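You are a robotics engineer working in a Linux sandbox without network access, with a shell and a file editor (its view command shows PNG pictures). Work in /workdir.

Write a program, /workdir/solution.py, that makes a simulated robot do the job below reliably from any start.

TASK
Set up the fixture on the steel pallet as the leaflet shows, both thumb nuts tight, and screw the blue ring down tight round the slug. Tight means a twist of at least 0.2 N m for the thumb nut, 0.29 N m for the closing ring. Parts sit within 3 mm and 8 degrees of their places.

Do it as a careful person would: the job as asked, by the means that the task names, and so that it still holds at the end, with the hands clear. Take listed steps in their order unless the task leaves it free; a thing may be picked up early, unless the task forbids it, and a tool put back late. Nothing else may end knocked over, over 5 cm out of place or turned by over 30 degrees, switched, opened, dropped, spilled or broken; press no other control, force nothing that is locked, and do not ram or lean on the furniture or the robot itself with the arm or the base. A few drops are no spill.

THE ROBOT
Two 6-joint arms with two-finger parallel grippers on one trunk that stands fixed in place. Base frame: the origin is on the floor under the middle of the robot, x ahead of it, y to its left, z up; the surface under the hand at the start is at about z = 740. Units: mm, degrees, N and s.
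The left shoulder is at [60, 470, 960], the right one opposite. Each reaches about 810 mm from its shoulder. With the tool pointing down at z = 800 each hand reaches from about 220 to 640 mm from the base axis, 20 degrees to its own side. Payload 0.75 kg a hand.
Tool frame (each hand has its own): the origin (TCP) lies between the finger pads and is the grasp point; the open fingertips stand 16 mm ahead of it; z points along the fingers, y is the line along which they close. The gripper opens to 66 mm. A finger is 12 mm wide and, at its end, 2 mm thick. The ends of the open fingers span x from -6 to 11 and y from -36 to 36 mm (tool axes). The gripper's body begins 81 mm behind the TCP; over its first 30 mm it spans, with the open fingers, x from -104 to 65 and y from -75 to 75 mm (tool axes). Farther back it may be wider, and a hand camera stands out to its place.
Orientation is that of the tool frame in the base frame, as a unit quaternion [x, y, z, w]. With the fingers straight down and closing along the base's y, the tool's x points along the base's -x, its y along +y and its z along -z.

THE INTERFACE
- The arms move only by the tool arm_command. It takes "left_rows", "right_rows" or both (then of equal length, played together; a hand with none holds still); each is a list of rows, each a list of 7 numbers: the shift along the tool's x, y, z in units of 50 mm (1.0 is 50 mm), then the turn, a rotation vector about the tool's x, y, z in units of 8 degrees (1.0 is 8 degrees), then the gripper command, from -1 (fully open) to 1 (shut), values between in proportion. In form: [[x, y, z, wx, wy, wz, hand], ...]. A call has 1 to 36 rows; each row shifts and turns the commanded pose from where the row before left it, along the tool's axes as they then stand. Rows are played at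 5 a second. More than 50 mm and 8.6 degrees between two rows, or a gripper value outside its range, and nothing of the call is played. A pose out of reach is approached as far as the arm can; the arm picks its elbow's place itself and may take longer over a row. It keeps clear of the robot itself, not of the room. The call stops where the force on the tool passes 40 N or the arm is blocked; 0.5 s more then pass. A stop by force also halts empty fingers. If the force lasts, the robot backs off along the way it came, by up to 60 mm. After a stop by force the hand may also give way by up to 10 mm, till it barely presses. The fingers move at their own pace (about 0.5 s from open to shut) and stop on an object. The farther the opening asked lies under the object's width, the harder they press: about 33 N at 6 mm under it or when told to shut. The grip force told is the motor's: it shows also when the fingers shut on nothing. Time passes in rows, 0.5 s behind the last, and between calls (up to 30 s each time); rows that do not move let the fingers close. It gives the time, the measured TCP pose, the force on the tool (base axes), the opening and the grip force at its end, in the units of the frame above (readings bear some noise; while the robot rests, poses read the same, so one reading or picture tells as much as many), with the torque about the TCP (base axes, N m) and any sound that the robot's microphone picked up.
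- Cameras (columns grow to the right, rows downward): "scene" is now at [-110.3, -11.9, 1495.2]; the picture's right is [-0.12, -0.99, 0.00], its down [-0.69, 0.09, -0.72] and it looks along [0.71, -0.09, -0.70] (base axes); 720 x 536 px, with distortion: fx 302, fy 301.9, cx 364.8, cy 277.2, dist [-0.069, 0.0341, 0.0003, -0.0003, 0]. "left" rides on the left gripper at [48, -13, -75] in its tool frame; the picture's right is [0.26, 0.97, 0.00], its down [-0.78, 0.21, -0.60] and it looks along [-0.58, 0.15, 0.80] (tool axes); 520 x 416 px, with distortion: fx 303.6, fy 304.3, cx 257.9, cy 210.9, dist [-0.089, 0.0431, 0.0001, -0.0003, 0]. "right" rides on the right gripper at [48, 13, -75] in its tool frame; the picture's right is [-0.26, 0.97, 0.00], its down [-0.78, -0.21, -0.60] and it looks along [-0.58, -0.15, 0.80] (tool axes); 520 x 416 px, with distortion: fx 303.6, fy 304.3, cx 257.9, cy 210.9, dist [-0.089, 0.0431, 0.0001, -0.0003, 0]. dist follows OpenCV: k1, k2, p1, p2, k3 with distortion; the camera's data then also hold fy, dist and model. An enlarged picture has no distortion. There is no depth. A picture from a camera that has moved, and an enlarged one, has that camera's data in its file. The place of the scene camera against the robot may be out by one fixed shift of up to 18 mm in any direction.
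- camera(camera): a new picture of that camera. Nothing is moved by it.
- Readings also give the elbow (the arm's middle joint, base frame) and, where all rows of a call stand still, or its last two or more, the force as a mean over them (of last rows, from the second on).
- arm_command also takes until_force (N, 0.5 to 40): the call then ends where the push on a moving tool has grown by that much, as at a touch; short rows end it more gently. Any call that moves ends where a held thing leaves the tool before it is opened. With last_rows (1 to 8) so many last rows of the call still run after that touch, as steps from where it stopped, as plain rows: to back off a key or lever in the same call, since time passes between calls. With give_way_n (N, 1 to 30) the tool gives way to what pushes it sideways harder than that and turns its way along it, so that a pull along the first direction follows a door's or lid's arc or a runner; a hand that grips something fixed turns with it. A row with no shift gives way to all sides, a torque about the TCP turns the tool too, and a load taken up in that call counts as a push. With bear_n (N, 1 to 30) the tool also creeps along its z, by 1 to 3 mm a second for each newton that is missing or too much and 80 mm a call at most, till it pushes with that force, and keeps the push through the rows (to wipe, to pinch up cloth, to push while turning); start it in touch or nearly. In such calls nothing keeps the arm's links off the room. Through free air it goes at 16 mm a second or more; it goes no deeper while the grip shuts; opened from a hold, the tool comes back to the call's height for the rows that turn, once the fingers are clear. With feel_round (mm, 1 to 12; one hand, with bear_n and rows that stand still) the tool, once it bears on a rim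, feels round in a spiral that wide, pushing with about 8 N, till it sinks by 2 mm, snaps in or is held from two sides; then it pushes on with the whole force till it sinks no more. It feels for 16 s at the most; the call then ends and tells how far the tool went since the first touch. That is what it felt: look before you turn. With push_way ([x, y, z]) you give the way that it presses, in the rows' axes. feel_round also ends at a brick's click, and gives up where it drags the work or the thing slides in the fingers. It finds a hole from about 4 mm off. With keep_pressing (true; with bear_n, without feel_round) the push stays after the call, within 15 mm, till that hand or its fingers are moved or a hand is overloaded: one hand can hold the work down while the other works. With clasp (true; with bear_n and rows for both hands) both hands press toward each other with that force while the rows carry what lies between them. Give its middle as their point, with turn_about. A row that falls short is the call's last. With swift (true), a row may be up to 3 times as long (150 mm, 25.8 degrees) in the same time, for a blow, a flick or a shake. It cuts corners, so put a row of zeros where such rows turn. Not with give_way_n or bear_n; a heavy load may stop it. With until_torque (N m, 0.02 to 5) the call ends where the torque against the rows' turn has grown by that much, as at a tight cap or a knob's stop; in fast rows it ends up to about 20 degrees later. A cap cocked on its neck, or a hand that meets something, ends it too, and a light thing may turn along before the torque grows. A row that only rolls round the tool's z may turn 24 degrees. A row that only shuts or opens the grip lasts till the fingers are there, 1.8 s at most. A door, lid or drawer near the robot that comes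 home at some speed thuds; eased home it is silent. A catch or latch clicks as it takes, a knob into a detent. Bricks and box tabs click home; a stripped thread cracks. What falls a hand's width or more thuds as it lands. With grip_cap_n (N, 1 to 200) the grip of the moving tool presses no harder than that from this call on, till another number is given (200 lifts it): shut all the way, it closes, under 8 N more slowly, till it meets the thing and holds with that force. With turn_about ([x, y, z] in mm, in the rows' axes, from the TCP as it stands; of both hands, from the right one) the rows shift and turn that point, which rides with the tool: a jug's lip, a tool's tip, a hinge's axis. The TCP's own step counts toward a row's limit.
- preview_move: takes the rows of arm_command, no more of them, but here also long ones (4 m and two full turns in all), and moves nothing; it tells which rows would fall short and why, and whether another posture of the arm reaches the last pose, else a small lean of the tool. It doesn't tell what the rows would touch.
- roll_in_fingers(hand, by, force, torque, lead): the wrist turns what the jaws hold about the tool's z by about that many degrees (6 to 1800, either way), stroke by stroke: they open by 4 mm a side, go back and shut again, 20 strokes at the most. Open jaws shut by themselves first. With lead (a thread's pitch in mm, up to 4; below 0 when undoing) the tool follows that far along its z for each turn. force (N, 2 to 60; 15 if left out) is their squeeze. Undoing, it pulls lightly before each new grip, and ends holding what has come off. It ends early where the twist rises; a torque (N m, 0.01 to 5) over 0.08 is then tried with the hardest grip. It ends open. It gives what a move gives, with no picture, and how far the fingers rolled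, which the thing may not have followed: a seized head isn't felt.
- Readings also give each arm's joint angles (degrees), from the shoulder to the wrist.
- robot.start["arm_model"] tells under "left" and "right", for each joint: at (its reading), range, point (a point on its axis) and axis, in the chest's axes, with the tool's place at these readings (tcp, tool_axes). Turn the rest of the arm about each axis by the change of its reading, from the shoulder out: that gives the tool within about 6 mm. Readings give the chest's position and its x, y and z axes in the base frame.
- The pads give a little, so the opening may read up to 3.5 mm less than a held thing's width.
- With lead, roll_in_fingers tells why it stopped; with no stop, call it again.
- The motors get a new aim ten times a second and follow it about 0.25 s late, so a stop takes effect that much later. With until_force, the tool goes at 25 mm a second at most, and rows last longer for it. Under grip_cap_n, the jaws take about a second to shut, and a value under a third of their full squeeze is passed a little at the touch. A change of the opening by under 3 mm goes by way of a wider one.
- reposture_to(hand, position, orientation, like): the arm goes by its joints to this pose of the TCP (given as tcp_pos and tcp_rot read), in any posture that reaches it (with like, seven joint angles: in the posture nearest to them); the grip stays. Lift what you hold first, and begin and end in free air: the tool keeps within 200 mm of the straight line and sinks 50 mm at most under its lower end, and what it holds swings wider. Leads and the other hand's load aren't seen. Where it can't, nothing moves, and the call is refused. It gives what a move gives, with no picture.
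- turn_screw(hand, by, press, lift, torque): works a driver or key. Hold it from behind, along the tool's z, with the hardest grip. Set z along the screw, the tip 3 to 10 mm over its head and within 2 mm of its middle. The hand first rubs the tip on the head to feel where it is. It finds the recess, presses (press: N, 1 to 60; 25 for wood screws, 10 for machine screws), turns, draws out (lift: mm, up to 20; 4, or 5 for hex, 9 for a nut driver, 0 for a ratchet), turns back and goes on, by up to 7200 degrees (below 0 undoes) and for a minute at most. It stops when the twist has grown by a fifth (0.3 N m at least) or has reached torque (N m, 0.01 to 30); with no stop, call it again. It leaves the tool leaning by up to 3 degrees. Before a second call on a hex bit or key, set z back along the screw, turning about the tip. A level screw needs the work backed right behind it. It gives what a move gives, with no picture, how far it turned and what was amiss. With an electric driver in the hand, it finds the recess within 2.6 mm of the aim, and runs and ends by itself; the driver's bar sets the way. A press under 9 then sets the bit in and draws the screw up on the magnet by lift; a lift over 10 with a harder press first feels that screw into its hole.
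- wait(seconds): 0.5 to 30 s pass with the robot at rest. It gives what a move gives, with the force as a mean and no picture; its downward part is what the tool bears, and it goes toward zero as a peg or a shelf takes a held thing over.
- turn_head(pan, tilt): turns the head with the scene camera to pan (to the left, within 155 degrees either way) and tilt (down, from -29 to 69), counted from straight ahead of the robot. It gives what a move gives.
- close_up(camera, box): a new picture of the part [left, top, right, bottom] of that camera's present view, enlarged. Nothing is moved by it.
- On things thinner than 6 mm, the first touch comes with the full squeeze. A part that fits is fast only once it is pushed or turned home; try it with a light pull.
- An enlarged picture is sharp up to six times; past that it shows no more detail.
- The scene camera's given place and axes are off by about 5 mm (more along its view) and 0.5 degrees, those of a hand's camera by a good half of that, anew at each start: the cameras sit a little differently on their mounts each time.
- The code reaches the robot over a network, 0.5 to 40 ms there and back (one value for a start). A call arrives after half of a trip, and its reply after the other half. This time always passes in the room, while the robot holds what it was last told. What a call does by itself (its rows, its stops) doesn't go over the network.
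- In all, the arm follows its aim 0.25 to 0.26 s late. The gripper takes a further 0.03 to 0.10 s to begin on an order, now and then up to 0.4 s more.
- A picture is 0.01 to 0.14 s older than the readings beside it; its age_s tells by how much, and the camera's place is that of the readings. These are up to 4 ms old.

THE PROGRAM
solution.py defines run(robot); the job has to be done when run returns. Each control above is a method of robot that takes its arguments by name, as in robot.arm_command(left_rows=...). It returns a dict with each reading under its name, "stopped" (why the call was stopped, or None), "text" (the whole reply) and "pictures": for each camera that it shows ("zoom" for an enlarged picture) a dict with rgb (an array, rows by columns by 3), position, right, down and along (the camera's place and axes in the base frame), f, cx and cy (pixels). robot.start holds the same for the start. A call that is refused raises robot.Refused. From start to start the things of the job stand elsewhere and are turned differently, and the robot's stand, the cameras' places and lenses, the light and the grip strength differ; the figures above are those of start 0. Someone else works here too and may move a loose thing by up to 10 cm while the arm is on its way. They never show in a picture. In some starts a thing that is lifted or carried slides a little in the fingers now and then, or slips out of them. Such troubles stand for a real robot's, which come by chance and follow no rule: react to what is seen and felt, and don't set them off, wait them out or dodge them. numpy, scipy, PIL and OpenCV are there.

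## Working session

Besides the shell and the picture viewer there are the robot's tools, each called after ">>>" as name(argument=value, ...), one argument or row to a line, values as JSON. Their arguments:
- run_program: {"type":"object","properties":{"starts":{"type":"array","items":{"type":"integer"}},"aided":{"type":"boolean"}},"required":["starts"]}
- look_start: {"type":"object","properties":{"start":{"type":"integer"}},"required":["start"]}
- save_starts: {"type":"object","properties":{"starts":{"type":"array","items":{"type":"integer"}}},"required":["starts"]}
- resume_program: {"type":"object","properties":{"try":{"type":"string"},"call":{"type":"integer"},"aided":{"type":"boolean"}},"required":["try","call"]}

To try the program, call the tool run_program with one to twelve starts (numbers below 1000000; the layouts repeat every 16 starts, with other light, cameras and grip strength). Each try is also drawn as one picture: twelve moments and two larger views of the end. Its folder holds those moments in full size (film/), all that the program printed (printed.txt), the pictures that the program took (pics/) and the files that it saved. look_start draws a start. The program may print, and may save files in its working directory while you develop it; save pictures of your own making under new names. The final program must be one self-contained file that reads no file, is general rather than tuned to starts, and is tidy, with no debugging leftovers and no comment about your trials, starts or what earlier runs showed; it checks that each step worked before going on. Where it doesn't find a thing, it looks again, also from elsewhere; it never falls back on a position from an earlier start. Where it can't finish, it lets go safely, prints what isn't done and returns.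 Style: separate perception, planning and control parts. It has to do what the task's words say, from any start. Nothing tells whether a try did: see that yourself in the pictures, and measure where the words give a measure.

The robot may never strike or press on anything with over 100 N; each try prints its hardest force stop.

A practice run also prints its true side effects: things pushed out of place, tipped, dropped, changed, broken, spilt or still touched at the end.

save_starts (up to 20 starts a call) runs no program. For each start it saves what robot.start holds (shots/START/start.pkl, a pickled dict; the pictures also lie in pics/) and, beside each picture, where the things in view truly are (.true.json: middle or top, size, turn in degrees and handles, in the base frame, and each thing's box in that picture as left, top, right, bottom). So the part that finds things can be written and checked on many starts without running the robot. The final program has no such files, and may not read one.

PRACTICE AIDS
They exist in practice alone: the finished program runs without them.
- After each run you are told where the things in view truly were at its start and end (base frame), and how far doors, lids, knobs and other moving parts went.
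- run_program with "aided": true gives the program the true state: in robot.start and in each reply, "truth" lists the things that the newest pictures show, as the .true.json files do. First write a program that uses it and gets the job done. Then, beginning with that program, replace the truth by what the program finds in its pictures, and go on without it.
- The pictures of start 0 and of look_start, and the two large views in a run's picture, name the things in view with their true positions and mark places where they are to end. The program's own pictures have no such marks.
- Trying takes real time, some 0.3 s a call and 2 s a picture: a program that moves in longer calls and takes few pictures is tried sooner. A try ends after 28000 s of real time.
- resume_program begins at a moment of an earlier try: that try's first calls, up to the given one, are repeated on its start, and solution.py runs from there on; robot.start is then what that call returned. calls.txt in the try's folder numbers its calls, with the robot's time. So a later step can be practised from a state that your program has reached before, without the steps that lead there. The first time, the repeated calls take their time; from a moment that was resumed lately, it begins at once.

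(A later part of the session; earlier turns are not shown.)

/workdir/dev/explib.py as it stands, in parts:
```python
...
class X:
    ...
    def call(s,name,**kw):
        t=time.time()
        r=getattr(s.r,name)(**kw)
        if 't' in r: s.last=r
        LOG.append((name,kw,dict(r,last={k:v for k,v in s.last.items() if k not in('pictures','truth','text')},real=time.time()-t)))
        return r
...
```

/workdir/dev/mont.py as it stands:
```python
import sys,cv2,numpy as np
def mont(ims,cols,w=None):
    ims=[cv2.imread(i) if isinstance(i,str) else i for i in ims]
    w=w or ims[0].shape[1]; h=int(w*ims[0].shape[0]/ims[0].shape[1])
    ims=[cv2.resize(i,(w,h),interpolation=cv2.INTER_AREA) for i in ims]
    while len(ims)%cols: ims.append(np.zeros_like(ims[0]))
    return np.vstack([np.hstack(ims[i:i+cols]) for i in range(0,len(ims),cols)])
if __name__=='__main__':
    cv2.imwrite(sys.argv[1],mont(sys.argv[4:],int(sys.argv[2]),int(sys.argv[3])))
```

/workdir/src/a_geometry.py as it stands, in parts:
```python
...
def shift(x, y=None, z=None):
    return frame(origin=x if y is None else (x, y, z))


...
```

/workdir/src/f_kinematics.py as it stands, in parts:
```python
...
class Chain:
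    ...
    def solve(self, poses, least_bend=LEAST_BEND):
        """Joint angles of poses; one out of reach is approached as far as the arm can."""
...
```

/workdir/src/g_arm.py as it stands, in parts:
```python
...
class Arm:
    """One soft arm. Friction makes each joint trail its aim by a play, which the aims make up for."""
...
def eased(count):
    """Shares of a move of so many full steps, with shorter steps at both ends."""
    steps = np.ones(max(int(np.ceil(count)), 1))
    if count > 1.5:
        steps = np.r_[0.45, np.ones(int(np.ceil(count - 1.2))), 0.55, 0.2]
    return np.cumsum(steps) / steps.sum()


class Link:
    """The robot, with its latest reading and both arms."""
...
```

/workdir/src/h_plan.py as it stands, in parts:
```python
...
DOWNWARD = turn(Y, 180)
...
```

```bash
cd /workdir; cat src/f_kinematics.py src/g_arm.py src/h_plan.py src/i_job.py
```

```text
# =====================================================================================
# CONTROL
# =====================================================================================

class Chain:
    """Kinematics of one arm: waist, shoulder, elbow, forearm roll, wrist pitch, wrist roll."""

    LEAST_BEND = 15.0

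    def __init__(self, model, chest):
        points = np.array(model['point']) + chest
        self.shoulder, elbow, wrist = points[1], points[3], points[5]
        self.lengths = norm(elbow - self.shoulder), norm(wrist - elbow), norm(model['tcp'] + chest - wrist)
        hand = np.sign(model['axis'][0][2])
        crook = angle_between(elbow - self.shoulder, wrist - elbow) - model['at'][3]
        self.signs = np.array([hand, 1, 1, hand, 1, hand])
        self.zeros = np.array([0, -crook, crook, 0, 0, 0])

    def from_reading(self, angles):
        return np.delete(angles, 2) * self.signs + self.zeros

    def links(self, q):
        upper, fore, hand = self.lengths
        steps = ((self.shoulder, Z), (0 * Z, Y), (upper * Z, Y), (fore * Z, Z), (0 * Z, Y), (0 * Z, Z))
        poses = [np.eye(4)]
        for (offset, axis), angle in zip(steps, q):
            poses.append(poses[-1] @ shift(offset) @ turn(axis, angle))
        return poses[1:] + [poses[-1] @ shift(hand * Z)]

    def forward(self, q):
        return self.links(q)[-1]

    def jacobian(self, q, back=0.0):
        """The twist for a degree of each joint, at a point so far behind the TCP."""
        links = self.links(q)
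        axes = np.array([link[:3, k] for link, k in zip(links, (2, 1, 1, 2, 1, 2))])
        levers = carry(links[-1], -back * Z) - np.array([link[:3, 3] for link in links[:6]])
        return np.radians(np.hstack([np.cross(axes, levers), axes]).T)

    def wrist(self, poses):
        return poses[..., :3, 3] - self.lengths[2] * poses[..., :3, 2] - self.shoulder

    def slack(self, poses):
        """How much farther the wrist could go from the shoulder."""
        farthest = sum(self.lengths[:2]) * np.cos(np.radians(self.LEAST_BEND / 2))
        return farthest - np.linalg.norm(self.wrist(poses), axis=-1)

    def solve(self, poses, least_bend=LEAST_BEND):
        """Joint angles of poses; one out of reach is approached as far as the arm can."""
        upper, fore, _ = self.lengths
        x, y, z = np.moveaxis(self.wrist(poses), -1, 0)
        cosine = (x * x + y * y + z * z - upper ** 2 - fore ** 2) / (2 * upper * fore)
        bend = np.maximum(np.arccos(np.clip(cosine, -1, 1)), np.radians(least_bend))
        lift = np.arctan2(np.hypot(x, y), z) - np.arctan2(fore * np.sin(bend), upper + fore * np.cos(bend))
        waist, slope = np.arctan2(y, x), lift + bend
        row_x, row_y, row_z = np.moveaxis(poses[..., :3, :3], (-2, -1), (0, 1))
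        out, side = np.cos(waist) * row_x + np.sin(waist) * row_y, np.cos(waist) * row_y - np.sin(waist) * row_x
        below, ahead = np.cos(slope) * out - np.sin(slope) * row_z, np.sin(slope) * out + np.cos(slope) * row_z
        return np.degrees(np.stack([waist, lift, bend, np.arctan2(side[2], below[2]), np.arccos(np.clip(ahead[2], -1, 1)),
                                    np.arctan2(ahead[1], -ahead[0])], -1))


class Calibration:
    """A Kalman filter for where a tool truly is, given its joint readings.

    Its state holds joint offsets, the joints' sag under the arm's own weight, a shift of the
    arm's base and a twist of the tool.
    """

    def __init__(self, chain):
        self.chain = chain
        self.state = np.zeros(21)
        sigma = np.r_[[0.5, 0.6, 0.8, 1.5, 2.0, 2.0], [0.3, 0.3, 0.5, 0.8, 0.8, 0.3], [10, 10, 4], spread(1.0, 0.5)]
        self.covariance = np.diag(sigma ** 2)

    def leverage(self, q):
        """How hard a weight at the hand bends each joint, about 1 at the most."""
        return -self.chain.jacobian(q, back=90)[2] / np.radians([1, 550, 300, 110, 110, 1e6])

    def pose(self, q):
        bent = q + self.state[:6] + self.state[6:12] * self.leverage(q)
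        return shift(self.state[12:15]) @ self.chain.forward(bent) @ screw(self.state[15:], 0 * Z)

    def bare(self, poses):
        """Poses of the tool, less the errors at both ends of the chain."""
        return shift(-self.state[12:15]) @ poses @ inverse(screw(self.state[15:], 0 * Z))

    def solve(self, pose):
        """The joint readings at which the tool is truly at this pose."""
        pose = self.bare(pose)
        offsets = self.state[:6] + self.state[6:12] * self.leverage(self.chain.solve(pose) - self.state[:6])
        return self.chain.solve(pose, Chain.LEAST_BEND + offsets[2]) - offsets

    def sensitivity(self, q):
        joints = self.chain.jacobian(q)
        return np.hstack([joints, joints * self.leverage(q), np.eye(6)[:, :3], np.kron(np.eye(2), self.pose(q)[:3, :3])])

    def doubt(self, q):
        """The covariance of the tool's pose."""
        rows = self.sensitivity(q)
        return rows @ self.covariance @ rows.T + np.diag(spread(0.1, 0.03) ** 2)

    def learn(self, q, twist, covariance):
        """Takes in what a fit found, which began from doubt(q)."""
        before = self.doubt(q)
        gain = self.covariance @ self.sensitivity(q).T @ np.linalg.inv(before)
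        self.state = self.state + gain @ twist
        self.covariance = self.covariance - gain @ (before - covariance) @ gain.T

    def loosen(self, variances):
        """Lets the joint offsets wander, as they do with travel and load."""
        self.covariance[range(6), range(6)] += variances


class Arm:
    """One soft arm. Friction makes each joint trail its aim by a play, which the aims make up for."""

    PLAY = np.array([0.18, 1.15, 0.5, 0.18, 0.3, 0.18])
    FULL_OPENING = 66.0

    def __init__(self, link, side):
        self.link, self.side = link, side
        self.chain = Chain(link.reading['arm_model'][side], link.CHEST)
        self.calibration = Calibration(self.chain)
        self.play = self.PLAY.copy()
        self.q = self.read_joints(link.reading)
        self.aim, self.way = self.q.copy(), np.zeros(6)
        self.opening = self.FULL_OPENING
        self.load = self.hold = None
        self.mount = inverse(self.chain.forward(self.q)) @ View(link.reading['pictures'][side]).pose

    # ---- state

    def read_joints(self, reading):
        """Joint angles from the coarse joint readings and the finer reading of the tool's pose."""
        q = self.chain.from_reading(reading[f'{self.side}_joint angles'])
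        pose = frame(Rotation.from_quat(reading[f'{self.side}_tcp_rot']).as_matrix(), reading[f'{self.side}_tcp_pos'])
        weights = 1 / spread(0.12, 0.06)
        rows = np.vstack([self.chain.jacobian(q) * weights[:, None], np.eye(6) / 0.04])
        return q + np.linalg.lstsq(rows, np.r_[twist_to(self.chain.forward(q), pose) * weights, np.zeros(6)])[0]

    def refresh(self):
        q = self.read_joints(self.link.reading)
        self.calibration.loosen(0.0006 * np.abs(q - self.q) + 0.003 * np.minimum(np.abs(q - self.q), 1.0))
        self.q = q
        self.carry_load()

    def carry_load(self):
        if self.load:
            self.load.pose = self.pose @ self.hold

    @property
    def pose(self):
        return self.calibration.pose(self.q)

    @property
    def width(self):
        return self.link.reading[f'{self.side}_gripper_width']

    def bodies(self, pose):
        """The fingers and the palm at a pose of the tool."""
        fingers = [Body('finger', pose @ shift(side * self.width / 2 * Y), FINGERS[side]) for side in (-1, 1)]
        return fingers + [Body('palm', pose)]

    # ---- motion

    def rows(self, aims):
        """Rows of arm_command that take the aim through these joint angles."""
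        poses = [self.chain.forward(aim) for aim in [self.aim] + aims]
        rows = []
        for start, end in zip(poses, poses[1:]):
            distance, angle = gap(start, end)
            count = int(max(distance / 48, angle / 7.8)) + 1
            stops = [between(start, end, k / count) for k in range(count + 1)]
            for a, b in zip(stops, stops[1:]):
                twist = twist_to(np.eye(4), inverse(a) @ b)
                rows.append([*map(float, twist / spread(50.0, 8.0)), 1 - 2 * self.opening / self.FULL_OPENING])
        return rows

    def follow(self, path, rest=1, touching=False, **options):
        """Takes the joints through a path, a row for each point; gives why it stopped early, if it did."""
        start, way, aim, turned = self.q, self.way.copy(), self.aim, self.q.copy()
        aims, moving = [], np.zeros(6, bool)
        for q in path:
            ahead = np.where(way == 0, np.abs(q - turned) > 0.02, way * (q - turned) > 0.02)
            back = way * (q - turned) < -0.04
            way = np.where(ahead | back, np.sign(q - turned), way)
            turned = np.where(ahead | back, q, turned)
            moving |= ahead | back
            aim = np.where(moving, q + way * self.play, aim)
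            aims.append(aim)
        rows, stopped = self.rows(aims + [aim] * rest), None
        while rows and not stopped:
            stopped = self.link.call('arm_command', **{f'{self.side}_rows': rows[:36]}, **options)['stopped']
            rows = rows[36:]
        self.aim, self.way = aim, way
        if stopped:
            self.forget_aim()
        elif not touching:
            slid = moving & (np.abs(self.q - start) > 0.06)
            self.aim = np.where(slid, self.q + way * self.play, aim.clip(self.q - self.play, self.q + self.play))
        return stopped

    def forget_aim(self):
        self.aim, self.way = self.q.copy(), np.zeros(6)

    def line(self, goal, step, start=None):
        """The joints' path for a straight move of the tool, gentle at both ends."""
        start = self.pose if start is None else start
        distance, angle = gap(start, goal)
        return [self.calibration.solve(between(start, goal, share)) for share in eased(max(distance / step, angle / 5))]

    def move(self, goal, step=25.0, **options):
        return self.follow(self.line(goal, step), **options)

    def trim(self, goal, point, tolerance, tries=4):
        """Brings the tool to a pose, judged at a point that rides with it, by as few joints as will do."""
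        for attempt in range(tries + 1):
            pose = self.pose
            at = np.eye(6)
            at[:3, 3:] = np.cross(carry(pose, point) - pose[:3, 3], np.eye(3))
            miss, rows = at @ twist_to(pose, goal) / tolerance, at @ self.chain.jacobian(self.q) / tolerance[:, None]
            if np.abs(miss).max() < 1 or attempt == tries:
                return np.abs(miss).max() < 1
            options = []
            for chosen in np.array(list(itertools.product((0, 1), repeat=6))[1:]):
                used = rows * chosen
                change = np.linalg.solve(used.T @ used + 0.3 * np.eye(6), used.T @ miss)
                slip = chosen * (0.02 + self.play * np.where(change * self.way < 0, 0.15, 0.03))
                options.append((((miss - used @ change) ** 2).sum() + ((rows * slip) ** 2).sum(), change))
            self.follow([self.q + min(options, key=lambda option: option[0])[1]])

    def set_opening(self, opening, **options):
        self.opening = float(np.clip(opening, 0, self.FULL_OPENING))
        self.link.call('arm_command', **{f'{self.side}_rows': self.rows([self.aim])}, **options)


def eased(count):
    """Shares of a move of so many full steps, with shorter steps at both ends."""
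    steps = np.ones(max(int(np.ceil(count)), 1))
    if count > 1.5:
        steps = np.r_[0.45, np.ones(int(np.ceil(count - 1.2))), 0.55, 0.2]
    return np.cumsum(steps) / steps.sum()


class Link:
    """The robot, with its latest reading and both arms."""

    CHEST = np.array([0.0, 0.0, 960.0])

    def __init__(self, robot):
        self.robot, self.reading = robot, robot.start
        self.arms = [Arm(self, side) for side in ('left', 'right')]

    def call(self, name, **arguments):
        self.reading = getattr(self.robot, name)(**arguments)
        for arm in self.arms:
            arm.refresh()
        return self.reading

    def close_up(self, camera, zoom=1.0, way=Z):
        """An enlarged picture round a direction given in the camera's axes."""
        lens = self.robot.start['pictures'][camera]
        size = np.array(lens['rgb'].shape[1::-1])
        middle = np.array([lens['cx'], lens['cy']]) + lens['f'] * way[:2] / max(way[2], 1e-3)
        corner = (middle - size / zoom / 2).clip(0, size - size / zoom)
        box = [int(round(edge)) for edge in (*corner, *(corner + size / zoom))]
        return View(self.robot.close_up(camera=camera, box=box)['pictures']['zoom'])


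# =====================================================================================
# PLANNING
# =====================================================================================

TIP = 16.0
FINGER_MIDDLE = 2.0
DOWNWARD = turn(Y, 180)


class Grasp:
    """A way to hold a part: the tool's pose in the part's frame, and the width between the pads."""

    def __init__(self, anchor, depth, yaw, lean, width, cost, offset=FINGER_MIDDLE):
        self.pose = shift(anchor) @ turn(Z, yaw) @ turn(Y, lean) @ DOWNWARD @ shift(-offset, 0, depth - TIP)
        self.width, self.lean, self.cost = width, lean, cost
        self.opening = min(width + 16, Arm.FULL_OPENING)


def make_grasps(kind):
    """The fingers' middle line crosses the anchor, so deep behind their tips, leaning about the closing line."""
    leans = [sign * lean for lean in (0, 5, 10, 15, 20, 27, 35, 42, 48) for sign in (1, -1)][1:]
    steep = [sign * lean for lean in (60, 75, 90, 105, 120, 132, 138, 150, 165) for sign in (1, -1)]
    table = dict(
        pin=(10.0, [0], leans + steep[:6], [((0, 0, 30), 7, 0), ((0, 0, 29), 3, 0.5), ((0, 0, 28), 0.5, 1.0)]),
        slug=(25.0, [0], leans + steep[:6], [((0, 0, 49), 7, 0), ((0, 0, 42), 7, 0.3)]),
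        nut=(26.0, [0], leans + steep, [((0, 0, 11), 6.5, 0), ((0, 0, 11), 4, 0.4), ((0, 0, 11), 2, 0.9)]),
        ring=(58.0, [0], leans + steep, [((0, 0, 16), 7, 0), ((0, 0, 19), 5, 0.4)]),
        chuck=(46.0, range(0, 180, 15), leans[:13], [((0, 0, 24), 7, 0)]),
        riser=(56.0, [0], leans, [((0, 0, 8), 5.5, 0), ((0, 0, 8), 3, 0.4)]),
        jaw=(36.0, [90, -90], leans + steep[:6], [((0, 2.5, 34), 7, 0), ((0, 2.5, 30), 3, 0.4), ((0, 4, 26), 0, 1.0)]))
    width, yaws, leans, anchors = table[kind]
    offset = 0.5 if kind in ('nut', 'ring') else FINGER_MIDDLE
    return [Grasp(anchor, depth, yaw, lean, width, cost + abs(lean) / 60 + (min(abs(lean), 50) / 45) ** 2, offset)
            for anchor, depth, cost in anchors for yaw in yaws for lean in leans]


def make_symmetries(kind):
    """The motions that leave a part as it is."""
    step = 15 if kind in ROUND_KINDS else 360 if kind == 'jaw' else 180
    flips = [np.eye(4)] + [turn(X, 180, Z * HEIGHT[kind] / 2)] * (kind in ('pin', 'slug', 'riser'))
    return [flip @ turn(Z, yaw) for flip in flips for yaw in range(0, 360, step)]


GRASPS = {kind: make_grasps(kind) for kind in HEIGHT}
SYMMETRIES = {kind: np.array(make_symmetries(kind)) for kind in HEIGHT}


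def hand_points(opening):
    """Points on the gripper and the margin that each should keep; the margins grow toward the wrist."""
    points = np.vstack([FINGERS[side].skin + side * opening / 2 * Y for side in (-1, 1)] + [SHAPES['palm'].skin])
    return points, 0.6 + 0.055 * (TIP - points[:, 2])


class Planner:
    """Chooses grasps, resting places and paths."""

    APPROACH = 42.0
    RESTAGING = 2.2

    def __init__(self, world):
        self.world = world

    @staticmethod
    def strain(arm, poses, rise):
        """How awkward it is for the arm to be at each pose and to rise from it; infinite if it can't."""
        poses = arm.calibration.bare(poses)
        slack = np.minimum(arm.chain.slack(poses), arm.chain.slack(shift(Z * rise) @ poses))
        _, _, bend, twist, pitch, roll = arm.chain.solve(poses).T
        lean = np.degrees(np.arccos(np.clip(-poses[..., 2, 2], -1, 1)))
        able = (slack > 2) & (lean < 53) & (bend < 150) & (pitch > 22) & (pitch < 118) & (abs(twist) < 80) & (abs(roll) < 163)
        cost = 1.5 * (1 - slack / 30).clip(0) ** 2 + (roll / 200) ** 2 + (twist / 70) ** 2 + (lean / 60) ** 2
        return np.where(able, cost, np.inf)

    def crowding(self, pose, opening, part):
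        """A cost for how near the open hand comes to other things at a pose and on its way there."""
        points, margins = hand_points(opening)
        room = np.inf
        for back in (0, 15, self.APPROACH):
            room = min(room, self.world.clearance(carry(pose @ shift(-back * Z), points), margins, [part]))
            if room < 0:
                return np.inf
        return 1.2 * max(0.0, 1 - room / 5) ** 2

    def best_pose(self, arm, part, poses, grasp, opening, rise, limit=np.inf):
        """The cheapest tool pose that holds the part, at one of these poses, by the grasp."""
        symmetries = SYMMETRIES[part.kind]
        tools = np.concatenate([pose @ symmetries @ grasp.pose for pose in poses])
        strains, best = self.strain(arm, tools, rise), (np.inf, None, None)
        for k in np.argsort(strains):
            if strains[k] >= min(limit, best[0]):
                break
            cost = strains[k] + self.crowding(tools[k], opening, part)
            if cost < min(limit, best[0]):
                best = (cost, poses[k // len(symmetries)], tools[k])
        return best

    def direct(self, part, start, ends, rise, limit=np.inf, bias=None):
        """The cheapest way to take a part from a pose to one of the ends in one hold."""
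        best = Transfer(limit)
        for grasp in sorted(GRASPS[part.kind], key=lambda grasp: grasp.cost):
            for arm in self.world.link.arms:
                cost = grasp.cost + (bias(arm, grasp) if bias else 0)
                if cost < best.cost:
                    picking, _, pick = self.best_pose(arm, part, [start], grasp, grasp.opening, 15, best.cost - cost)
                    if pick is not None:
                        placing, end, place = self.best_pose(arm, part, ends, grasp, grasp.width + 7, rise,
                                                             best.cost - cost - picking)
                        if place is not None:
                            best = Transfer(cost + picking + placing, arm, grasp, pick, end)
        return best if best.arm else Transfer(np.inf)

    def route(self, arm, goal):
        """A path of the joints to a pose, no higher than it needs to be; None if there is none."""
        points, margins = hand_points(max(arm.opening, arm.width))
        skip = [arm.load]
        if arm.load:
            skin = carry(arm.hold, arm.load.shape.skin)
            points, margins = np.vstack([points, skin]), np.r_[margins, np.zeros(len(skin))]
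        ends = [arm.pose, goal]
        lows = [carry(end, points)[:, 2].min() for end in ends]
        for level, tuck in itertools.product(min(lows) + np.arange(0, 260, 15), (0, 70)):
            tops = []
            for end, low in zip(ends, lows):
                inward = unit((arm.chain.shoulder - end[:3, 3]) * (1, 1, 0))
                tops.append(shift(Z * max(0.0, level - low) + tuck * inward * (level - low > 60)) @ end)
            first, last = (arm.calibration.solve(top) for top in tops)
            distance, angle = gap(*tops)
            count = max(distance / (30 if arm.load else 38), angle / 7, np.abs(last - first).max() / 7)
            across = [first + share * (last - first) for share in eased(count)]
            if distance < 8 and angle < 4 or all(
                    self.world.clearance(carry(arm.calibration.pose(q), points), margins + 12, skip) >= 0
                    for q in np.linspace(first, last, int(count * 2) + 2)):
                up = arm.line(tops[0], 30) if gap(ends[0], tops[0])[0] > 1 else []
                down = arm.line(goal, 25, tops[1]) if gap(goal, tops[1])[0] > 1 else []
                return up + across + down


class Transfer:
    """A plan to move a part once."""

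    def __init__(self, cost, arm=None, grasp=None, pick=None, end=None):
        self.cost, self.arm, self.grasp, self.pick, self.end = cost, arm, grasp, pick, end


# =====================================================================================
# THE JOB
# =====================================================================================

class Setback(Exception):
    """A step did not work."""


class Handler:
    """Picks parts up and puts them down."""

    def __init__(self, world):
        self.world, self.planner = world, Planner(world)

    def park(self, arm):
        """Takes a hand out to its own side, clear of the other hand and of the scene camera's view."""
        side = np.sign(arm.chain.shoulder[1])
        goal = shift(330, side * 470, 1030) @ DOWNWARD
        if gap(arm.pose, goal)[0] > 30:
            if self.world.terrain is None:
                arm.follow(list(arm.q + np.outer(eased(10), arm.calibration.solve(goal) - arm.q)))
            else:
                self.travel(arm, goal)

    def travel(self, arm, goal):
        path = self.planner.route(arm, goal)
        if path is None:
            raise Setback('no free path')
        stopped = arm.follow(path) if path else None
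        if stopped:
            raise Setback(f'the arm was stopped: {stopped}')
```

```bash
cd /workdir; cat dev/hooks.py dev/e4.py dev/lib.py dev/build.py dev/t12.py; ls runs/009_start3 runs/007_start1 start0/pics pics shots/0 v | head -120
```

```text
# ---------------- dev hooks
import pickle, time, os, sys
np.set_printoptions(precision=2, suppress=True, linewidth=200)
TXT = open('log.txt', 'w'); REC = []; NCALL = [0]; T0 = time.time()
def say(*a): print(*a, file=TXT, flush=True)
def dtw(t): return np.r_[t[:3], np.degrees(t[3:])]
class Spy:
    def __init__(s, r): s.r = r; s.start = r.start; s.Refused = r.Refused; s.t = 0
    def __getattr__(s, n):
        def f(**kw):
            r = getattr(s.r, n)(**kw); NCALL[0] += 1; s.t = r.get('t', s.t)
            if n not in ('close_up',):
                REC.append((n, kw, {k: v for k, v in r.items() if k not in ('pictures', 'truth')}))
                if r.get('stopped') or n not in ('arm_command', 'turn_head') or 'ound' in r['text'] or 'heard' in r['text']:
                    say('   CALL', NCALL[0], n, {k: v for k, v in kw.items() if 'rows' not in k}, '|', ' / '.join(l for l in r['text'].split('\n') if not l.startswith(('left_', 'right_', 'chest', 'head', 'truth')))[:500])
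            return r
        return f
def _draw(view, bodies, others, k=1):
    im = np.ascontiguousarray(cv2.resize(view.rgb[..., ::-1], None, fx=k, fy=k))
    for b in bodies:
        t = Trace(view, b, others)
        if len(t):
            t.match(0.3, 1.2)
            for p, s in zip(t.pixels, t.strength):
                cv2.circle(im, tuple(int(x) for x in ((p + .5) * k - .5) * 16), 14, (0, 255, 0) if s > 0.25 else (0, 0, 255), -1, cv2.LINE_AA, 4)
    return im
_look = World.look; NLOOK = [0]; LOOKS = []
def look(self, arm, focus, *a, **kw):
    t = time.process_time(); before = arm.pose; hold = arm.hold; poses = [(b.kind, b.pose) for b in self.bodies]
    s = _look(self, arm, focus, *a, **kw); NLOOK[0] += 1
    say(f'   look{NLOOK[0]} c{NCALL[0]} t{self.link.robot.t:.0f}', arm.side, 'd', dtw(twist_to(before, arm.pose)), 'sd', dtw(np.sqrt(np.diag(s.hand.covariance)))[:4],
        ' '.join(f'{b.kind}{s.share(b):.2f}' for b in s.things + [arm.load] * bool(arm.load) if len(Trace(s.views[0], b, s.others)) > 5),
        *(('hold', dtw(twist_to(hold, arm.hold))) if arm.load else ()), f'{time.process_time() - t:.1f}s')
    ims = [_draw(v, s.things + s.gripper[:2] + [arm.load] * bool(arm.load), s.others) for v in s.views + s.overhead]
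    cv2.imwrite(f'look{NLOOK[0]:03d}.jpg', np.hstack([cv2.resize(i, (int(i.shape[1] * 417 / i.shape[0]), 417), interpolation=cv2.INTER_AREA) for i in ims]), [cv2.IMWRITE_JPEG_QUALITY, 88])
    LOOKS.append(dict(n=NLOOK[0], call=NCALL[0], side=arm.side, q=arm.q, before=before, pose=arm.pose, cov=s.hand.covariance, prior=np.linalg.inv(s.hand.information), load=arm.load and arm.load.kind, hold=arm.hold, hold0=hold, mount=arm.mount, width=arm.width,
                      bodies0=poses, bodies=[(b.kind, b.pose) for b in self.bodies], views=[(cv2.imencode('.png', v.rgb)[1], v.f, v.centre, v.pose) for v in s.views + s.overhead] if KEEP else None))
    return s
World.look = look
KEEP = True
_follow = Arm.follow; MOVES = []
def follow(self, path, *a, **kw):
    q0, way0 = self.q, self.way
    r = _follow(self, path, *a, **kw)
    MOVES.append((self.side, q0, way0, np.array(path), self.q, self.way, kw))
    if VERBOSE: say(f'      go c{NCALL[0]} n{len(path)}', 'dq', path[-1] - q0, 'err', self.q - path[-1], 'mm', twist_to(self.chain.forward(path[-1]), self.chain.forward(self.q))[:3], 'F', self.link.reading[self.side + '_contact_force'])
    return r
Arm.follow = follow
VERBOSE = True
def checkpoint(name, obj):
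    link = obj.world.link; robot = link.robot; link.robot = None
    import copy, io
    class P(pickle.Pickler):
        def persistent_id(s, o):
            if isinstance(o, type) and o.__name__ in globals() and globals()[o.__name__] is o and o.__name__ not in ('Rotation',): return ('class', o.__name__)
            if isinstance(o, Shape):
                for k, v in SHAPES.items():
                    if v is o: return ('shape', k)
            if isinstance(o, View): o._maps = {}
    with open(f'ck_{name}_{NCALL[0]}.pkl', 'wb') as f: P(f).dump((obj, {k: v for k, v in robot.start.items() if k != 'truth'}, NCALL[0]))
    link.robot = robot; say('CHECKPOINT', name, NCALL[0])
def restore(path, robot):
    class U(pickle.Unpickler):
        def persistent_load(s, p): return globals()[p[1]] if p[0] == 'class' else SHAPES[p[1]]
    obj, start, NCALL[0] = U(open(path, 'rb')).load()
    obj.world.link.robot = robot; robot.start = start
    return obj
def run(robot):
    import traceback
    try: main(Spy(robot))
    except Exception: say(traceback.format_exc()); print(traceback.format_exc()[-600:])
    finally:
        pickle.dump(dict(rec=REC, looks=LOOKS, moves=MOVES), open('log.pkl', 'wb')); print('real', round(time.time() - T0), 'cpu', round(time.process_time()))

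def setup(robot):
    link = Link(robot); world = World(link); h = Handler(world)
    for arm in link.arms:
        m = arm.mount; world.calibrate_camera(arm); say('mount', dtw(twist_to(m, arm.mount)))
    for arm in link.arms: h.park(arm)
    view = world.find_kit(3, 52, 1.0); world.survey(view)
    say('missing', world.missing(), [(b.kind, b.middle.round()) for b in world.bodies])
    cv2.imwrite('survey.jpg', _draw(view, world.bodies, world.bodies))
    return h
def main(robot):
    h = setup(robot); world = h.world; P = world.pallet.pose
    checkpoint('s', h)
    for arm in world.link.arms:
        side = np.sign(arm.chain.shoulder[1])
        parts = [b for b in world.bodies if b.loose and b.kind != 'jaw']
        for part in parts:
            t = time.time()
            plan = h.planner.direct(part, part.pose, [P @ shift(0, 0, 48)], 40, bias=lambda a, g: 0 if a is arm else np.inf)
            say(arm.side, part.kind, 'cost', plan.cost, plan.grasp and plan.grasp.lean, f'{time.time() - t:.1f}s')
            if plan.cost > 2.2: continue
            arm.opening = plan.grasp.opening
            goal = plan.pick @ shift(0, 0, -55)
            h.travel(arm, goal); world.look(arm, part.middle)
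            goal = plan.pick @ shift(0, 0, -35)
            arm.move(goal, 12)
            say('trim', arm.trim(goal, 16 * Z, spread((.3, .3, .8), .5))); world.look(arm, part.middle)
            goal = h.planner.best_pose(arm, part, [P @ shift(0, 0, 90)], plan.grasp, 40, 10)[2]
            h.travel(arm, goal); world.look(arm, P[:3, 3] + 30 * Z, overhead=True)
        say(arm.calibration.state)
        h.park(arm)
import glob,sys,pickle,json,time
sys.path.insert(0,'/workdir/dev')
for _f in sorted(glob.glob('/workdir/src/[a-z]_*.py')):
    exec(compile(open(_f).read(),_f,'exec'))
from mont import mont
np.set_printoptions(precision=2,suppress=True,linewidth=170)
def undist(p):
    if 'dist' not in p: return p
    K=np.array([[p['f'],0,p['cx']],[0,p['fy'],p['cy']],[0,0,1]]); K2=K.copy(); K2[1,1]=p['f']
    return dict(p,rgb=cv2.undistort(p['rgb'],K,np.array(p['dist']),None,K2))
def draw(view,bodies,others=None,k=1,img=None,col=None):
    im=cv2.resize(view.rgb[...,::-1],None,fx=k,fy=k,interpolation=cv2.INTER_CUBIC) if img is None else img
    for b in bodies:
        t=Trace(view,b,bodies if others is None else others)
        if not len(t): continue
        t.match(0.3,1.2)
        for p,s,o in zip(t.pixels,t.strength,t.offsets):
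            cv2.circle(im,tuple(int(x) for x in ((p+.5)*k-.5)*16),16,col or ((0,255,0) if s>0.25 else (0,0,255)),-1,cv2.LINE_AA,4)
    return im
def loadlog(run): return pickle.load(open(glob.glob(f'/workdir/runs/{run}*/log.pkl')[0],'rb'))
def readpose(r,h): return frame(Rotation.from_quat(r[h+'_tcp_rot']).as_matrix(),r[h+'_tcp_pos'])
def truth(s):
    th={}
    for c in ['scene','left','right']:
        for t in json.load(open(f'/workdir/shots/{s%16}/pics/000_{c}.true.json'))['things']: th[(t['name'],tuple(t['centre']))]=t
    return list(th.values())
def survey_views(s):
    L=pickle.load(open(glob.glob(f'/workdir/runs/00[56]_start{s}/log.pkl')[0],'rb'))
    return [View(r['pictures']['zoom']) for n,k,r in L if n=='close_up']
import sys,glob
src=''.join(open(f).read() for f in sorted(glob.glob('/workdir/src/[a-z]_*.py')))
if len(sys.argv)>1:
    src="import os\nos.environ['OPENBLAS_NUM_THREADS']='1'\n"+src+'\n_run = globals().get("run")\ndef main(robot): _run(robot)\n'+open('/workdir/dev/hooks.py').read()+''.join(open(f'/workdir/dev/{a}.py').read() for a in sys.argv[1:] if a!='-')
open('/workdir/solution.py','w').write(src)
from lib import *
from scipy.optimize import least_squares
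D=pickle.load(open(glob.glob(f'/workdir/runs/{sys.argv[1]}*/log.pkl')[0],'rb'))
st=pickle.load(open(f'/workdir/shots/{sys.argv[2]}/start.pkl','rb'))
class R: start=st
k=Link(R); side=sys.argv[3]; a=[a for a in k.arms if a.side==side][0]
rel=[np.eye(4)];Q=[a.q];NR=[0];T=[0]
for n,kw,r in D['rec']:
    if side+'_rows' in kw:
        P=rel[-1]
        for row in kw[side+'_rows']: P=P@screw(np.array(row[:6])*spread(50.,8.),0*Z)
        rel.append(P); Q.append(a.read_joints(r)); NR.append(len(kw[side+'_rows'])); T.append(r['t'])
Q=np.array(Q); rel=np.array(rel); P0=a.chain.forward(Q[0])
def U(x): return a.chain.solve(P0@screw(x*spread(1,1),0*Z)@rel,0)-Q
x=least_squares(lambda x:(U(x)/Arm.PLAY).ravel(),np.zeros(6)).x; print(x)
u=U(x); A=u+Q
for i in range(int(sys.argv[4]),int(sys.argv[5])):
    print(i,NR[i],'|'.join(f'{A[i,j]-A[i-1,j]:6.2f}{Q[i,j]-Q[i-1,j]:7.2f}{u[i,j]:6.2f} ' for j in range(6)))
pics:

runs/007_start1:
calls.txt
film.png
log.pkl
log.txt
printed.txt
solution.py

runs/009_start3:
calls.txt
ck_s_18.pkl
film.png
log.pkl
log.txt
look001.jpg
look002.jpg
look003.jpg
look004.jpg
look005.jpg
look006.jpg
look007.jpg
look008.jpg
look009.jpg
look010.jpg
look011.jpg
look012.jpg
look013.jpg
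look014.jpg
look015.jpg
look016.jpg
look017.jpg
look018.jpg
look019.jpg
look020.jpg
look021.jpg
look022.jpg
look023.jpg
look024.jpg
look025.jpg
look026.jpg
look027.jpg
look028.jpg
look029.jpg
look030.jpg
look031.jpg
look032.jpg
look033.jpg
printed.txt
solution.py
survey.jpg

shots/0:
pics
start.pkl

start0/pics:
000_left.json
000_left.png
000_right.json
000_right.png
000_scene.json
000_scene.png

v:
a.png
b.png
s0.png
s1.png
s10.png
s11.png
s12.png
s13.png
s14.png
s15.png
s2.png
s3.png
s4.png
s5.png
s6.png
s7.png
s8.png
s9.png
t0.png
t1.png
t10.png
t11.png
t12.png
t13.png
t14.png
t15.png
t2.png
t3.png
t4.png
t5.png
t6.png
t7.png
t8.png
t9.png
```

```bash
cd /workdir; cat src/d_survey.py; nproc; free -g
```

```text
def stitch(views, f):
    """One picture from several that were taken from the same place."""
    corners = np.vstack([(np.array([(4, 4), view.size - 5]) - view.centre) / view.f * f for view in views])
    low, high = corners.min(0), corners.max(0)
    grid = np.stack(np.meshgrid(*(np.arange(a, b) for a, b in zip(low, high))), -1)
    total, weights = np.zeros(grid.shape[:2] + (3,), np.float32), np.zeros(grid.shape[:2], np.float32)
    for view in views:
        pixels = grid / f * view.f + view.centre
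        weight = np.minimum(pixels, view.size - 1 - pixels).min(-1).clip(0, 12).astype(np.float32)
        colours = view.sample(cv2.GaussianBlur(view.rgb, (0, 0), 0.4 * view.f / f), pixels).astype(np.float32)
        shared = (weight > 0) & (weights > 0)
        if shared.any():
            colours *= np.median((total[shared] / weights[shared, None] + 1) / (colours[shared] + 1))
        total += colours * weight[..., None]
        weights += weight
    right, down, along = views[0].pose[:3, :3].T
    return View(dict(rgb=(total / weights.clip(1e-3)[..., None]).clip(0, 255).astype(np.uint8), f=f,
                     cx=-low[0], cy=-low[1], right=right, down=down, along=along, position=views[0].eye))


def blur(image, size):
    """A wide Gaussian blur, worked out on a smaller copy."""
    step = max(1.0, size / 3)
    small = cv2.resize(image, None, fx=1 / step, fy=1 / step, interpolation=cv2.INTER_AREA)
    return cv2.resize(cv2.GaussianBlur(small, (0, 0), size / step), image.shape[::-1], interpolation=cv2.INTER_CUBIC)


def colour_maps(view, wood):
    """How well each pixel has each colour of the kit, given the colour of the wood in that light."""
    rgb = np.log((cv2.GaussianBlur(view.rgb, (0, 0), 0.8).astype(np.float32) + 4) / (wood + 4).astype(np.float32))
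    light, cool, red = rgb.mean(2), rgb[..., 2] - rgb[..., 0], rgb[..., 0] - rgb[..., 1]

    def ramp(values, zero, one):
        return ((values - zero) / (one - zero)).clip(0, 1)

    return dict(blue=ramp(cool, 0.75, 1.1) * ramp(light, -2.4, -1.9),
                gold=ramp(cool, -0.3, -0.55) * ramp(light, -2.2, -1.7),
                black=ramp(light, -0.9, -1.3) * ramp(cool, 1.1, 0.8) * ramp(cool, -0.8, -0.5),
                steel=ramp(cool, 0.08, 0.2) * ramp(cool, 0.95, 0.7) * ramp(light, -1.3, -0.9) * ramp(red, 0.1, 0.04),
                paper=ramp(cool, 0.12, 0.25) * ramp(cool, 0.95, 0.7) * ramp(light, -0.05, 0.1),
                wood=ramp(np.abs(cool + 0.03), 0.3, 0.18) * ramp(light, -1.1, -0.8))


COLOUR = dict(pallet='steel', holder='blue', riser='gold', chuck='steel', ring='blue', slug='steel',
              jaw='black', nut='gold', pin='steel')
CLEAR_SCORE = dict(holder=0.7, riser=0.75, chuck=0.7, ring=0.66, slug=0.6, jaw=0.65, nut=0.7, pin=0.6)


def face_points(view, body, others):
    """Pixels of the body's skin that should show its own colour; bare metal shows it facing up."""
    skin = body.skin
    if COLOUR[body.kind] == 'steel':
        skin = skin[body.distance(skin + 2.5 * Z) > 2.2]
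    skin = skin[::max(1, len(skin) // 120)]
    if len(skin) and body.kind not in ('jaw', 'ring'):
        skin = skin + 0.12 * (skin.mean(0) - skin)
    for other in others:
        if other is not body and len(skin):
            skin = skin[~hidden(skin, view.eye, other)]
    return view.project(skin)[0]


def colour_share(view, colours, body, others):
    pixels = face_points(view, body, others)
    pixels = pixels[view.contains(pixels)]
    return float(view.sample(colours[COLOUR[body.kind]], pixels[None]).mean()) if len(pixels) > 2 else 0.0


def stances(kind, level):
    """Ways that a part may rest, as turns about its middle: the plain ones first, then the odd ones."""
    if kind in ROUND_KINDS:
        rod = kind in ('pin', 'slug')
        tilts = ((0,), (90,), (70,)) if rod else ((0,), (18, 34, 48, 180), (65, 90, 115, 135, 155))
        steps = {0: 1, 180: 1, 90: 18 if rod else 24}
        yaws = lambda tilt: np.linspace(0, 180 if rod and tilt == 90 else 360, steps.get(tilt, 16), endpoint=False)
        return [turn(Z, yaw) @ turn(Y, tilt) for tilt in tilts[level] for yaw in yaws(tilt)]
    if kind == 'jaw':
        tilts = ([turn(X, 0)], [turn(X, 90), turn(X, -90)],
                 [turn(X, 180)] + [turn(X, -90) @ turn(Z, roll) for roll in (-35, 35)])[level]
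        return [turn(Z, yaw) @ tilt for tilt in tilts for yaw in range(0, 360, 15)]
    tilts = ([turn(X, 0)], [turn(axis, sign * angle) for axis, angle in ((Y, 12), (X, 22)) for sign in (-1, 1)],
             [turn(X, 90), turn(X, -90), turn(X, 38), turn(X, -38), turn(X, 160), turn(X, -160)])[level]
    return [turn(Z, yaw) @ tilt for tilt in tilts for yaw in range(0, 180, 5)]


def ground_levels(points, grounds):
    """The height of the bench or of the highest of the grounds under each point."""
    floor = np.full(len(points), BENCH_Z)
    for ground in grounds:
        local = carry(inverse(ground.pose), points)
        local[:, 2] = ground.shape.deck - 4
        inside = ground.shape.solids[0].distance(local) < -0.8
        floor = np.where(inside, np.maximum(floor, ground.pose[2, 3] + ground.shape.deck), floor)
    return floor


def rest_height(body, grounds):
    """How far a body is above where it would first touch the ground."""
    skin = body.skin
    return float((skin[:, 2] - ground_levels(skin, grounds)).min())


def rest_poses(body, eye, grounds):
    """The places along the line of sight where a body could rest: on a ground or beside it."""
    way = unit(body.middle - eye)
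    way = way / -way[2]
    start = shift(way * (body.skin[:, 2].min() - BENCH_Z)) @ body.pose
    lifts = np.arange(0.0, 46.0, 2.0)
    heights = np.array([rest_height(body.at(shift(-way * lift) @ start), grounds) for lift in lifts])
    free = heights > -1.5
    firsts = np.flatnonzero(free & ~np.r_[False, free[:-1]])
    poses = [shift(-way * (lifts[i] - heights[i] * (heights[i] < 2.5))) @ start for i in firsts]
    return poses or [body.pose]


def overlap(body, others):
    """How deep a body lies in any of the others."""
    skin = body.skin
    near = [other for other in others if other is not body
            and norm(other.middle - body.middle) < other.shape.radius + body.shape.radius]
    return max([0.0] + [-min(other.distance(skin).min(), body.distance(other.skin).min()) for other in near])


def cover(view, bodies):
    """A mask of the pixels that the bodies take up."""
    mask = np.zeros(view.rgb.shape[:2], np.uint8)
    for body in bodies:
        for solid in body.shape.solids:
            skin = body.shape.skin[solid.distance(body.shape.skin) < 0.5]
            pixels = view.project(carry(body.pose, skin))[0].clip(-5000, 5000)
            cv2.fillConvexPoly(mask, cv2.convexHull(pixels.round().astype(np.int32)), 1)
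    return mask


class Finder:
    """Looks for parts in one view of the bench."""

    def __init__(self, view, board=None):
        self.view, self.board = view, board
        self.scale = view.f / norm(view.on_level(view.size / 2, BOARD_Z) - view.eye)
        self.colours = colour_maps(view, self.wood_colour())
        self.paper = self.printed_sheets()
        self.bench = self.bench_top()
        self.claimed = np.zeros(view.rgb.shape[:2], np.float32)

    def wood_colour(self):
        grid = np.stack(np.meshgrid(np.linspace(-1, 1, 40), np.linspace(-1, 1, 24)), -1).reshape(-1, 2)
        if self.board:
            pixels = self.view.project(carry(self.board.pose, np.c_[grid * (BOARD_SIZE / 2 - 15), 0 * grid[:, 0]]))[0]
        else:
            pixels = self.view.size / 2 * (1 + 0.6 * grid)
        return np.median(self.view.sample(self.view.rgb, pixels[None])[0], axis=0)

    def printed_sheets(self):
        """A mask of the leaflets, whose pictures look like parts."""
        sheets = np.zeros(self.view.rgb.shape[:2], np.uint8)
        white = cv2.morphologyEx((self.colours['paper'] > 0.5).astype(np.uint8), cv2.MORPH_CLOSE, np.ones((5, 5)))
        for contour in cv2.findContours(white, cv2.RETR_EXTERNAL, cv2.CHAIN_APPROX_SIMPLE)[0]:
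            if cv2.contourArea(contour) > (50 * self.scale) ** 2 and contour[:, 0, 1].min() < 0.06 * self.view.size[1]:
                cv2.fillConvexPoly(sheets, cv2.convexHull(contour), 1)
        return sheets

    def bench_top(self):
        """A mask of the bench, with all that stands on it."""
        wood = (np.maximum(self.colours['wood'], self.colours['gold']) > 0.5).astype(np.uint8)
        wood = cv2.morphologyEx(cv2.morphologyEx(wood, cv2.MORPH_OPEN, np.ones((3, 3))), cv2.MORPH_CLOSE, np.ones((7, 7)))
        contour = max(cv2.findContours(wood, cv2.RETR_EXTERNAL, cv2.CHAIN_APPROX_SIMPLE)[0], key=cv2.contourArea)
        return cv2.fillConvexPoly(np.zeros_like(wood), cv2.convexHull(contour), 1)

    def off_board(self, points):
        if not self.board:
            return np.zeros(len(points))
        return (np.abs(carry(inverse(self.board.pose), points)[:, :2]) - BOARD_SIZE / 2).max(1).clip(0)

    def spots(self, kind, known, count=5):
        """Points round which the part's colour gathers and no known thing accounts for it."""
        taken = cover(self.view, [body for body in known if body.kind != 'board'])
        colour = self.colours[COLOUR[kind]] * cv2.erode(self.bench & ~(taken | self.paper), np.ones((5, 5)))
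        size = dict(nut=7, jaw=11, ring=16, holder=16).get(kind, 24) * self.scale
        mass = blur(colour, size) - 0.8 * blur(colour, 2.5 * size)
        rows, columns = np.nonzero((mass >= cv2.dilate(mass, np.ones((int(2 * size) + 1,) * 2))) & (mass > 0.04))
        points = self.view.on_level(np.stack([columns, rows], 1), BOARD_Z + 10)
        return points[np.argsort(-mass[rows, columns] / (1 + (self.off_board(points) / 70) ** 2))][:count]

    def grid(self, step):
        """Points all over the bench near the board. Polished rods mirror the wood and make no spots."""
        half = BOARD_SIZE / 2 + 110
        xy = np.stack(np.meshgrid(*(np.arange(-h, h + step / 2, step) for h in half)), -1).reshape(-1, 2)
        points = carry(self.board.pose, np.c_[xy, np.full(len(xy), 10.0)])
        return points[self.view.contains(self.view.project(points)[0], 10)]

    def credit(self, body, known):
        """How believable a pose is by its colour and its place, from 0 to 1."""
        foot = self.view.project(body.middle * (1, 1, 0) + Z * body.skin[:, 2].min())[0][None, None]
        if self.view.sample(self.paper, foot).any() or overlap(body, known) > 12:
            return 0.0
        colour = colour_share(self.view, self.colours, body, known)
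        far = np.clip((self.off_board(body.middle[None])[0] - 45) / 40, 0, 1)
        pixels = Trace(self.view, body).pixels
        borrowed = self.view.sample(self.claimed, pixels[None]).mean() if len(pixels) else 0.0
        return min(1.0, 0.45 + 0.8 * colour) * (1 - 0.25 * far) * min(1.0, 1.15 - 0.7 * borrowed)

    def guesses(self, kind, level, known):
        """Rough poses of a part, the likeliest first."""
        view, shape, rod = self.view, SHAPES[kind], kind in ('pin', 'slug')
        points, reach = (self.grid(90), 52) if rod else (self.spots(kind, known), 8 + 0.4 * shape.radius)
        result = []
        for point, stance in itertools.product(points, stances(kind, level)):
            body, way = Body(kind, shift(point) @ stance @ shift(-shape.middle)), unit(point - view.eye)
            body.pose = shift(way / way[2] * (BOARD_Z - 10 * (level > 0) - body.skin[:, 2].min())) @ body.pose
            cell = 0.9 + shape.radius / 70
            for score, move in best_shifts(view, [body], [], reach, 5 if rod and not level else 2, cell):
                move = move - way * move[2] / way[2]
                result.append((score, body.at(shift(move) @ body.pose)))
        result = sorted(result, key=lambda entry: -entry[0])[:120]
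        result = sorted([(score * self.credit(body, known), body) for score, body in result], key=lambda entry: -entry[0])
        chosen = []
        for score, body in result:
            if score and sum(norm(body.middle - other.middle) < 15 for other in chosen) < (6 if level else 2):
                chosen.append(body)
        return chosen[:12]

    def refine(self, rough, level, known):
        """Fits a rough pose, keeping the part on its ground; gives the best score and body."""
        view, best = self.view, (0.0, rough)
        grounds = [body for body in known if body.kind in ('board', 'holder', 'pallet')]
        tilt = 0.05 if level == 0 else 10
        for pose in rest_poses(rough, view.eye, grounds):
            body = rough.at(pose)
            for rounds in (WIDE[:3], FINE):
                fit([view], [body], [Freedom([body], body.middle, spread((6, 6, 0.1), (tilt, tilt, 8)))], known, rounds)
                body.pose = min(rest_poses(body, view.eye, grounds), key=lambda p: gap(p, body.pose)[0])
            share, visible = agreement([view], body, known)
            score = share * visible / (0.75 + 0.25 * visible) * self.credit(body, known) * (overlap(body, known) < 3.5)
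            best = max(best, (score - 0.03 * level, body), key=lambda entry: entry[0])
        return best

    def polish(self, best, level, known):
        """Tries the fit again from poses round the best one."""
        for axis, angle in itertools.product((X, Y, Z), (-1, 1)):
            body = best[1]
            rough = body.at(turn(body.pose[:3, :3] @ axis, angle * 250 / body.shape.radius, body.middle) @ body.pose)
            best = max(best, self.refine(rough, level, known), key=lambda entry: entry[0])
        return best

    def find(self, kind, known):
        """The likeliest pose of a part of this kind that is not among the known things, with its score."""
        best, sure = (0.0, None), CLEAR_SCORE[kind]
        self.claimed[:] = 0
        for body in known:
            for pixel in Trace(self.view, body, known).pixels:
                cv2.circle(self.claimed, tuple(pixel.round().astype(int)), round(1.5 * self.scale), 1.0, -1)
        for level in range(3):
            found = (0.0, None)
            for rough in self.guesses(kind, level, known):
                found = max(found, self.refine(rough, level, known), key=lambda entry: entry[0])
                if found[0] > sure + 0.06:
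                    break
            if level and found[0] > max(0.3, best[0] - 0.15):
                found = self.polish(found, level, known)
            best = max(best, found, key=lambda entry: entry[0])
            if best[0] > sure:
                break
        return best


def locate_kit(view):
    """Finds the pallet and the board, and corrects the view's pose by their known sizes."""
    finder, start, best = Finder(view), view.pose, (0.0,)
    for rough in finder.guesses('pallet', 0, [])[:4]:
        for climb in (0, 14, -14):
            view.pose = shift(Z * climb) @ start
            pixel = finder.view.project(shift(Z * climb)[:3, 3] + rough.middle)[0]
            middle = view.on_level(pixel, BOARD_Z + rough.shape.middle[2])
            pallet = rough.at(shift(middle - rough.middle) @ rough.pose)
            fit([view], [pallet], [Freedom([pallet], middle, spread((6, 6, 0.01), (0.01, 0.01, 5)))])
            board = Body('board', pallet.pose)
            move = best_shifts(view, [board], [pallet], 45, cell_mm=2.0)[0][1]
            board.pose = shift(view.on_level(view.project(board.pose[:3, 3] + move)[0], BOARD_Z) * (1, 1, 0)
                               - board.pose[:3, 3] * (1, 1, 0)) @ board.pose
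            freedoms = [Freedom([body], body.middle, spread((15, 15, 0.01), (0.01, 0.01, 2))) for body in (pallet, board)]
            freedoms.append(Freedom([view], view.eye, spread((0.01, 0.01, 12), (0.4, 0.4, 0.01))))
            fit([view], [pallet, board], freedoms, [pallet], ((4, 4),) + WIDE)
            score = min(agreement([view], body, [pallet])[0] for body in (pallet, board))
            best = max(best, (score, view.pose, pallet, board), key=lambda entry: entry[0])
        if best[0] > 0.65:
            break
    view.pose = best[1] if best[0] else start
    return best[2:] if best[0] > 0.45 else None


class Terrain:
    """How high unknown things beside the board may stand, judged by their outlines in one view."""

    CELL = 5.0

    def __init__(self, finder, known):
        view, colours = finder.view, finder.colours
        strange = (np.maximum(colours['wood'], colours['gold']) < 0.4) & (cv2.erode(finder.bench, np.ones((15, 15))) > 0)
        strange = (strange | (finder.paper > 0)) & (cv2.dilate(cover(view, known), np.ones((9, 9))) == 0)
        strange = cv2.morphologyEx(strange.astype(np.uint8), cv2.MORPH_OPEN, np.ones((3, 3)))
        gap_px = int(14 * finder.scale)
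        strange = cv2.morphologyEx(strange, cv2.MORPH_CLOSE, np.ones((gap_px, 3)))
        self.corner = finder.board.middle[:2] - 480
        xy = self.corner + self.CELL * np.stack(np.meshgrid(np.arange(192), np.arange(192), indexing='ij'), -1)
        feet = view.project(np.dstack([xy, np.full(xy.shape[:2], BENCH_Z)]))[0]
        rising = view.contains(feet)
        self.heights = np.zeros(xy.shape[:2], np.float32)
        for height in range(0, 280, 6):
            pixels = view.project(np.dstack([xy, np.full(xy.shape[:2], BENCH_Z + height)]))[0]
            rising &= view.sample(strange, pixels) > 0
            self.heights[rising] = height + 6
        tall = cv2.dilate(self.heights * (self.heights > 14), np.ones((3, 3)))
        inward = cv2.distanceTransform((tall > 0).astype(np.uint8), cv2.DIST_L2, 3) * self.CELL
        self.heights = BENCH_Z + np.minimum(tall, 10 + 3.5 * inward)

    def clearance(self, points):
        cells = ((points[:, :2] - self.corner) / self.CELL).round().astype(int).clip(0, 191)
        heights = self.heights[cells[:, 0], cells[:, 1]]
        return (points[:, 2] - heights) * np.where(heights > BENCH_Z, 0.6, 1.0)
2
               total        used        free      shared  buff/cache   available
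Mem:               3           0           3           0           0           3
Swap:              0           0           0
```

View /workdir/runs/009_start3/survey.jpg

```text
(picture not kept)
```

View /workdir/runs/009_start3/look003.jpg

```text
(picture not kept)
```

```bash
cd /workdir; cat > dev/e5.py <<'E'

def main(robot):
    link = Link(robot); arms = link.arms; LOG = []
    def play(tag, aims):
        "aims: list of (2,6) arrays"
        rows = {f'{a.side}_rows': a.rows([x[i] for x in aims]) for i, a in enumerate(arms)}
        n = max(len(r) for r in rows.values())
        for k in rows: rows[k] += [[0, 0, 0, 0, 0, 0, -1]] * (n - len(rows[k]))
        r = link.call('arm_command', **rows)
        for i, a in enumerate(arms): a.aim = aims[-1][i].copy()
        LOG.append((tag, r['t'], np.array(aims), np.array([a.q for a in arms]), [r[a.side + '_contact_force'] for a in arms]))
    q0 = np.array([a.q for a in arms])
    G = np.array([arms[0].chain.solve(shift(420, 130, 900) @ DOWNWARD), arms[1].chain.solve(shift(430, -190, 900) @ DOWNWARD)])
    play('go', [q0 + s * (G - q0) for s in eased(8)])
    P = Arm.PLAY
    play('pre', [G - P - .6] * 3)
    play('fwd', [G + P] * 3)
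    for k in range(1, 15): play('inc', [G + P + 0.04 * k])
    play('back', [G - P] * 3)
    for k in range(1, 15): play('dec', [G - P - 0.04 * k])
    rng = np.random.default_rng(0)
    for D in (0.5, 0.25):
        for k in range(7):
            g = G + rng.uniform(-.15, .15, (2, 6))
            play(f'stroke{D}', [g - P - D] * 2 + [g + P] * 3 + [g])
        for k in range(2): play('rest', [g] * 8)
    for sign in (1, -1, 1):
        for a in (-.1, 0, .05, .1, .1, .15, .2, .2, .3, .3, .5):
            c = np.array([x.q for x in arms])
            play(f'pulse{sign * 1} {a}', [c + sign * (P + a), c])
    pickle.dump(LOG, open('id.pkl', 'wb'))
E
python3 dev/build.py e5
```

```text
(no output)
```

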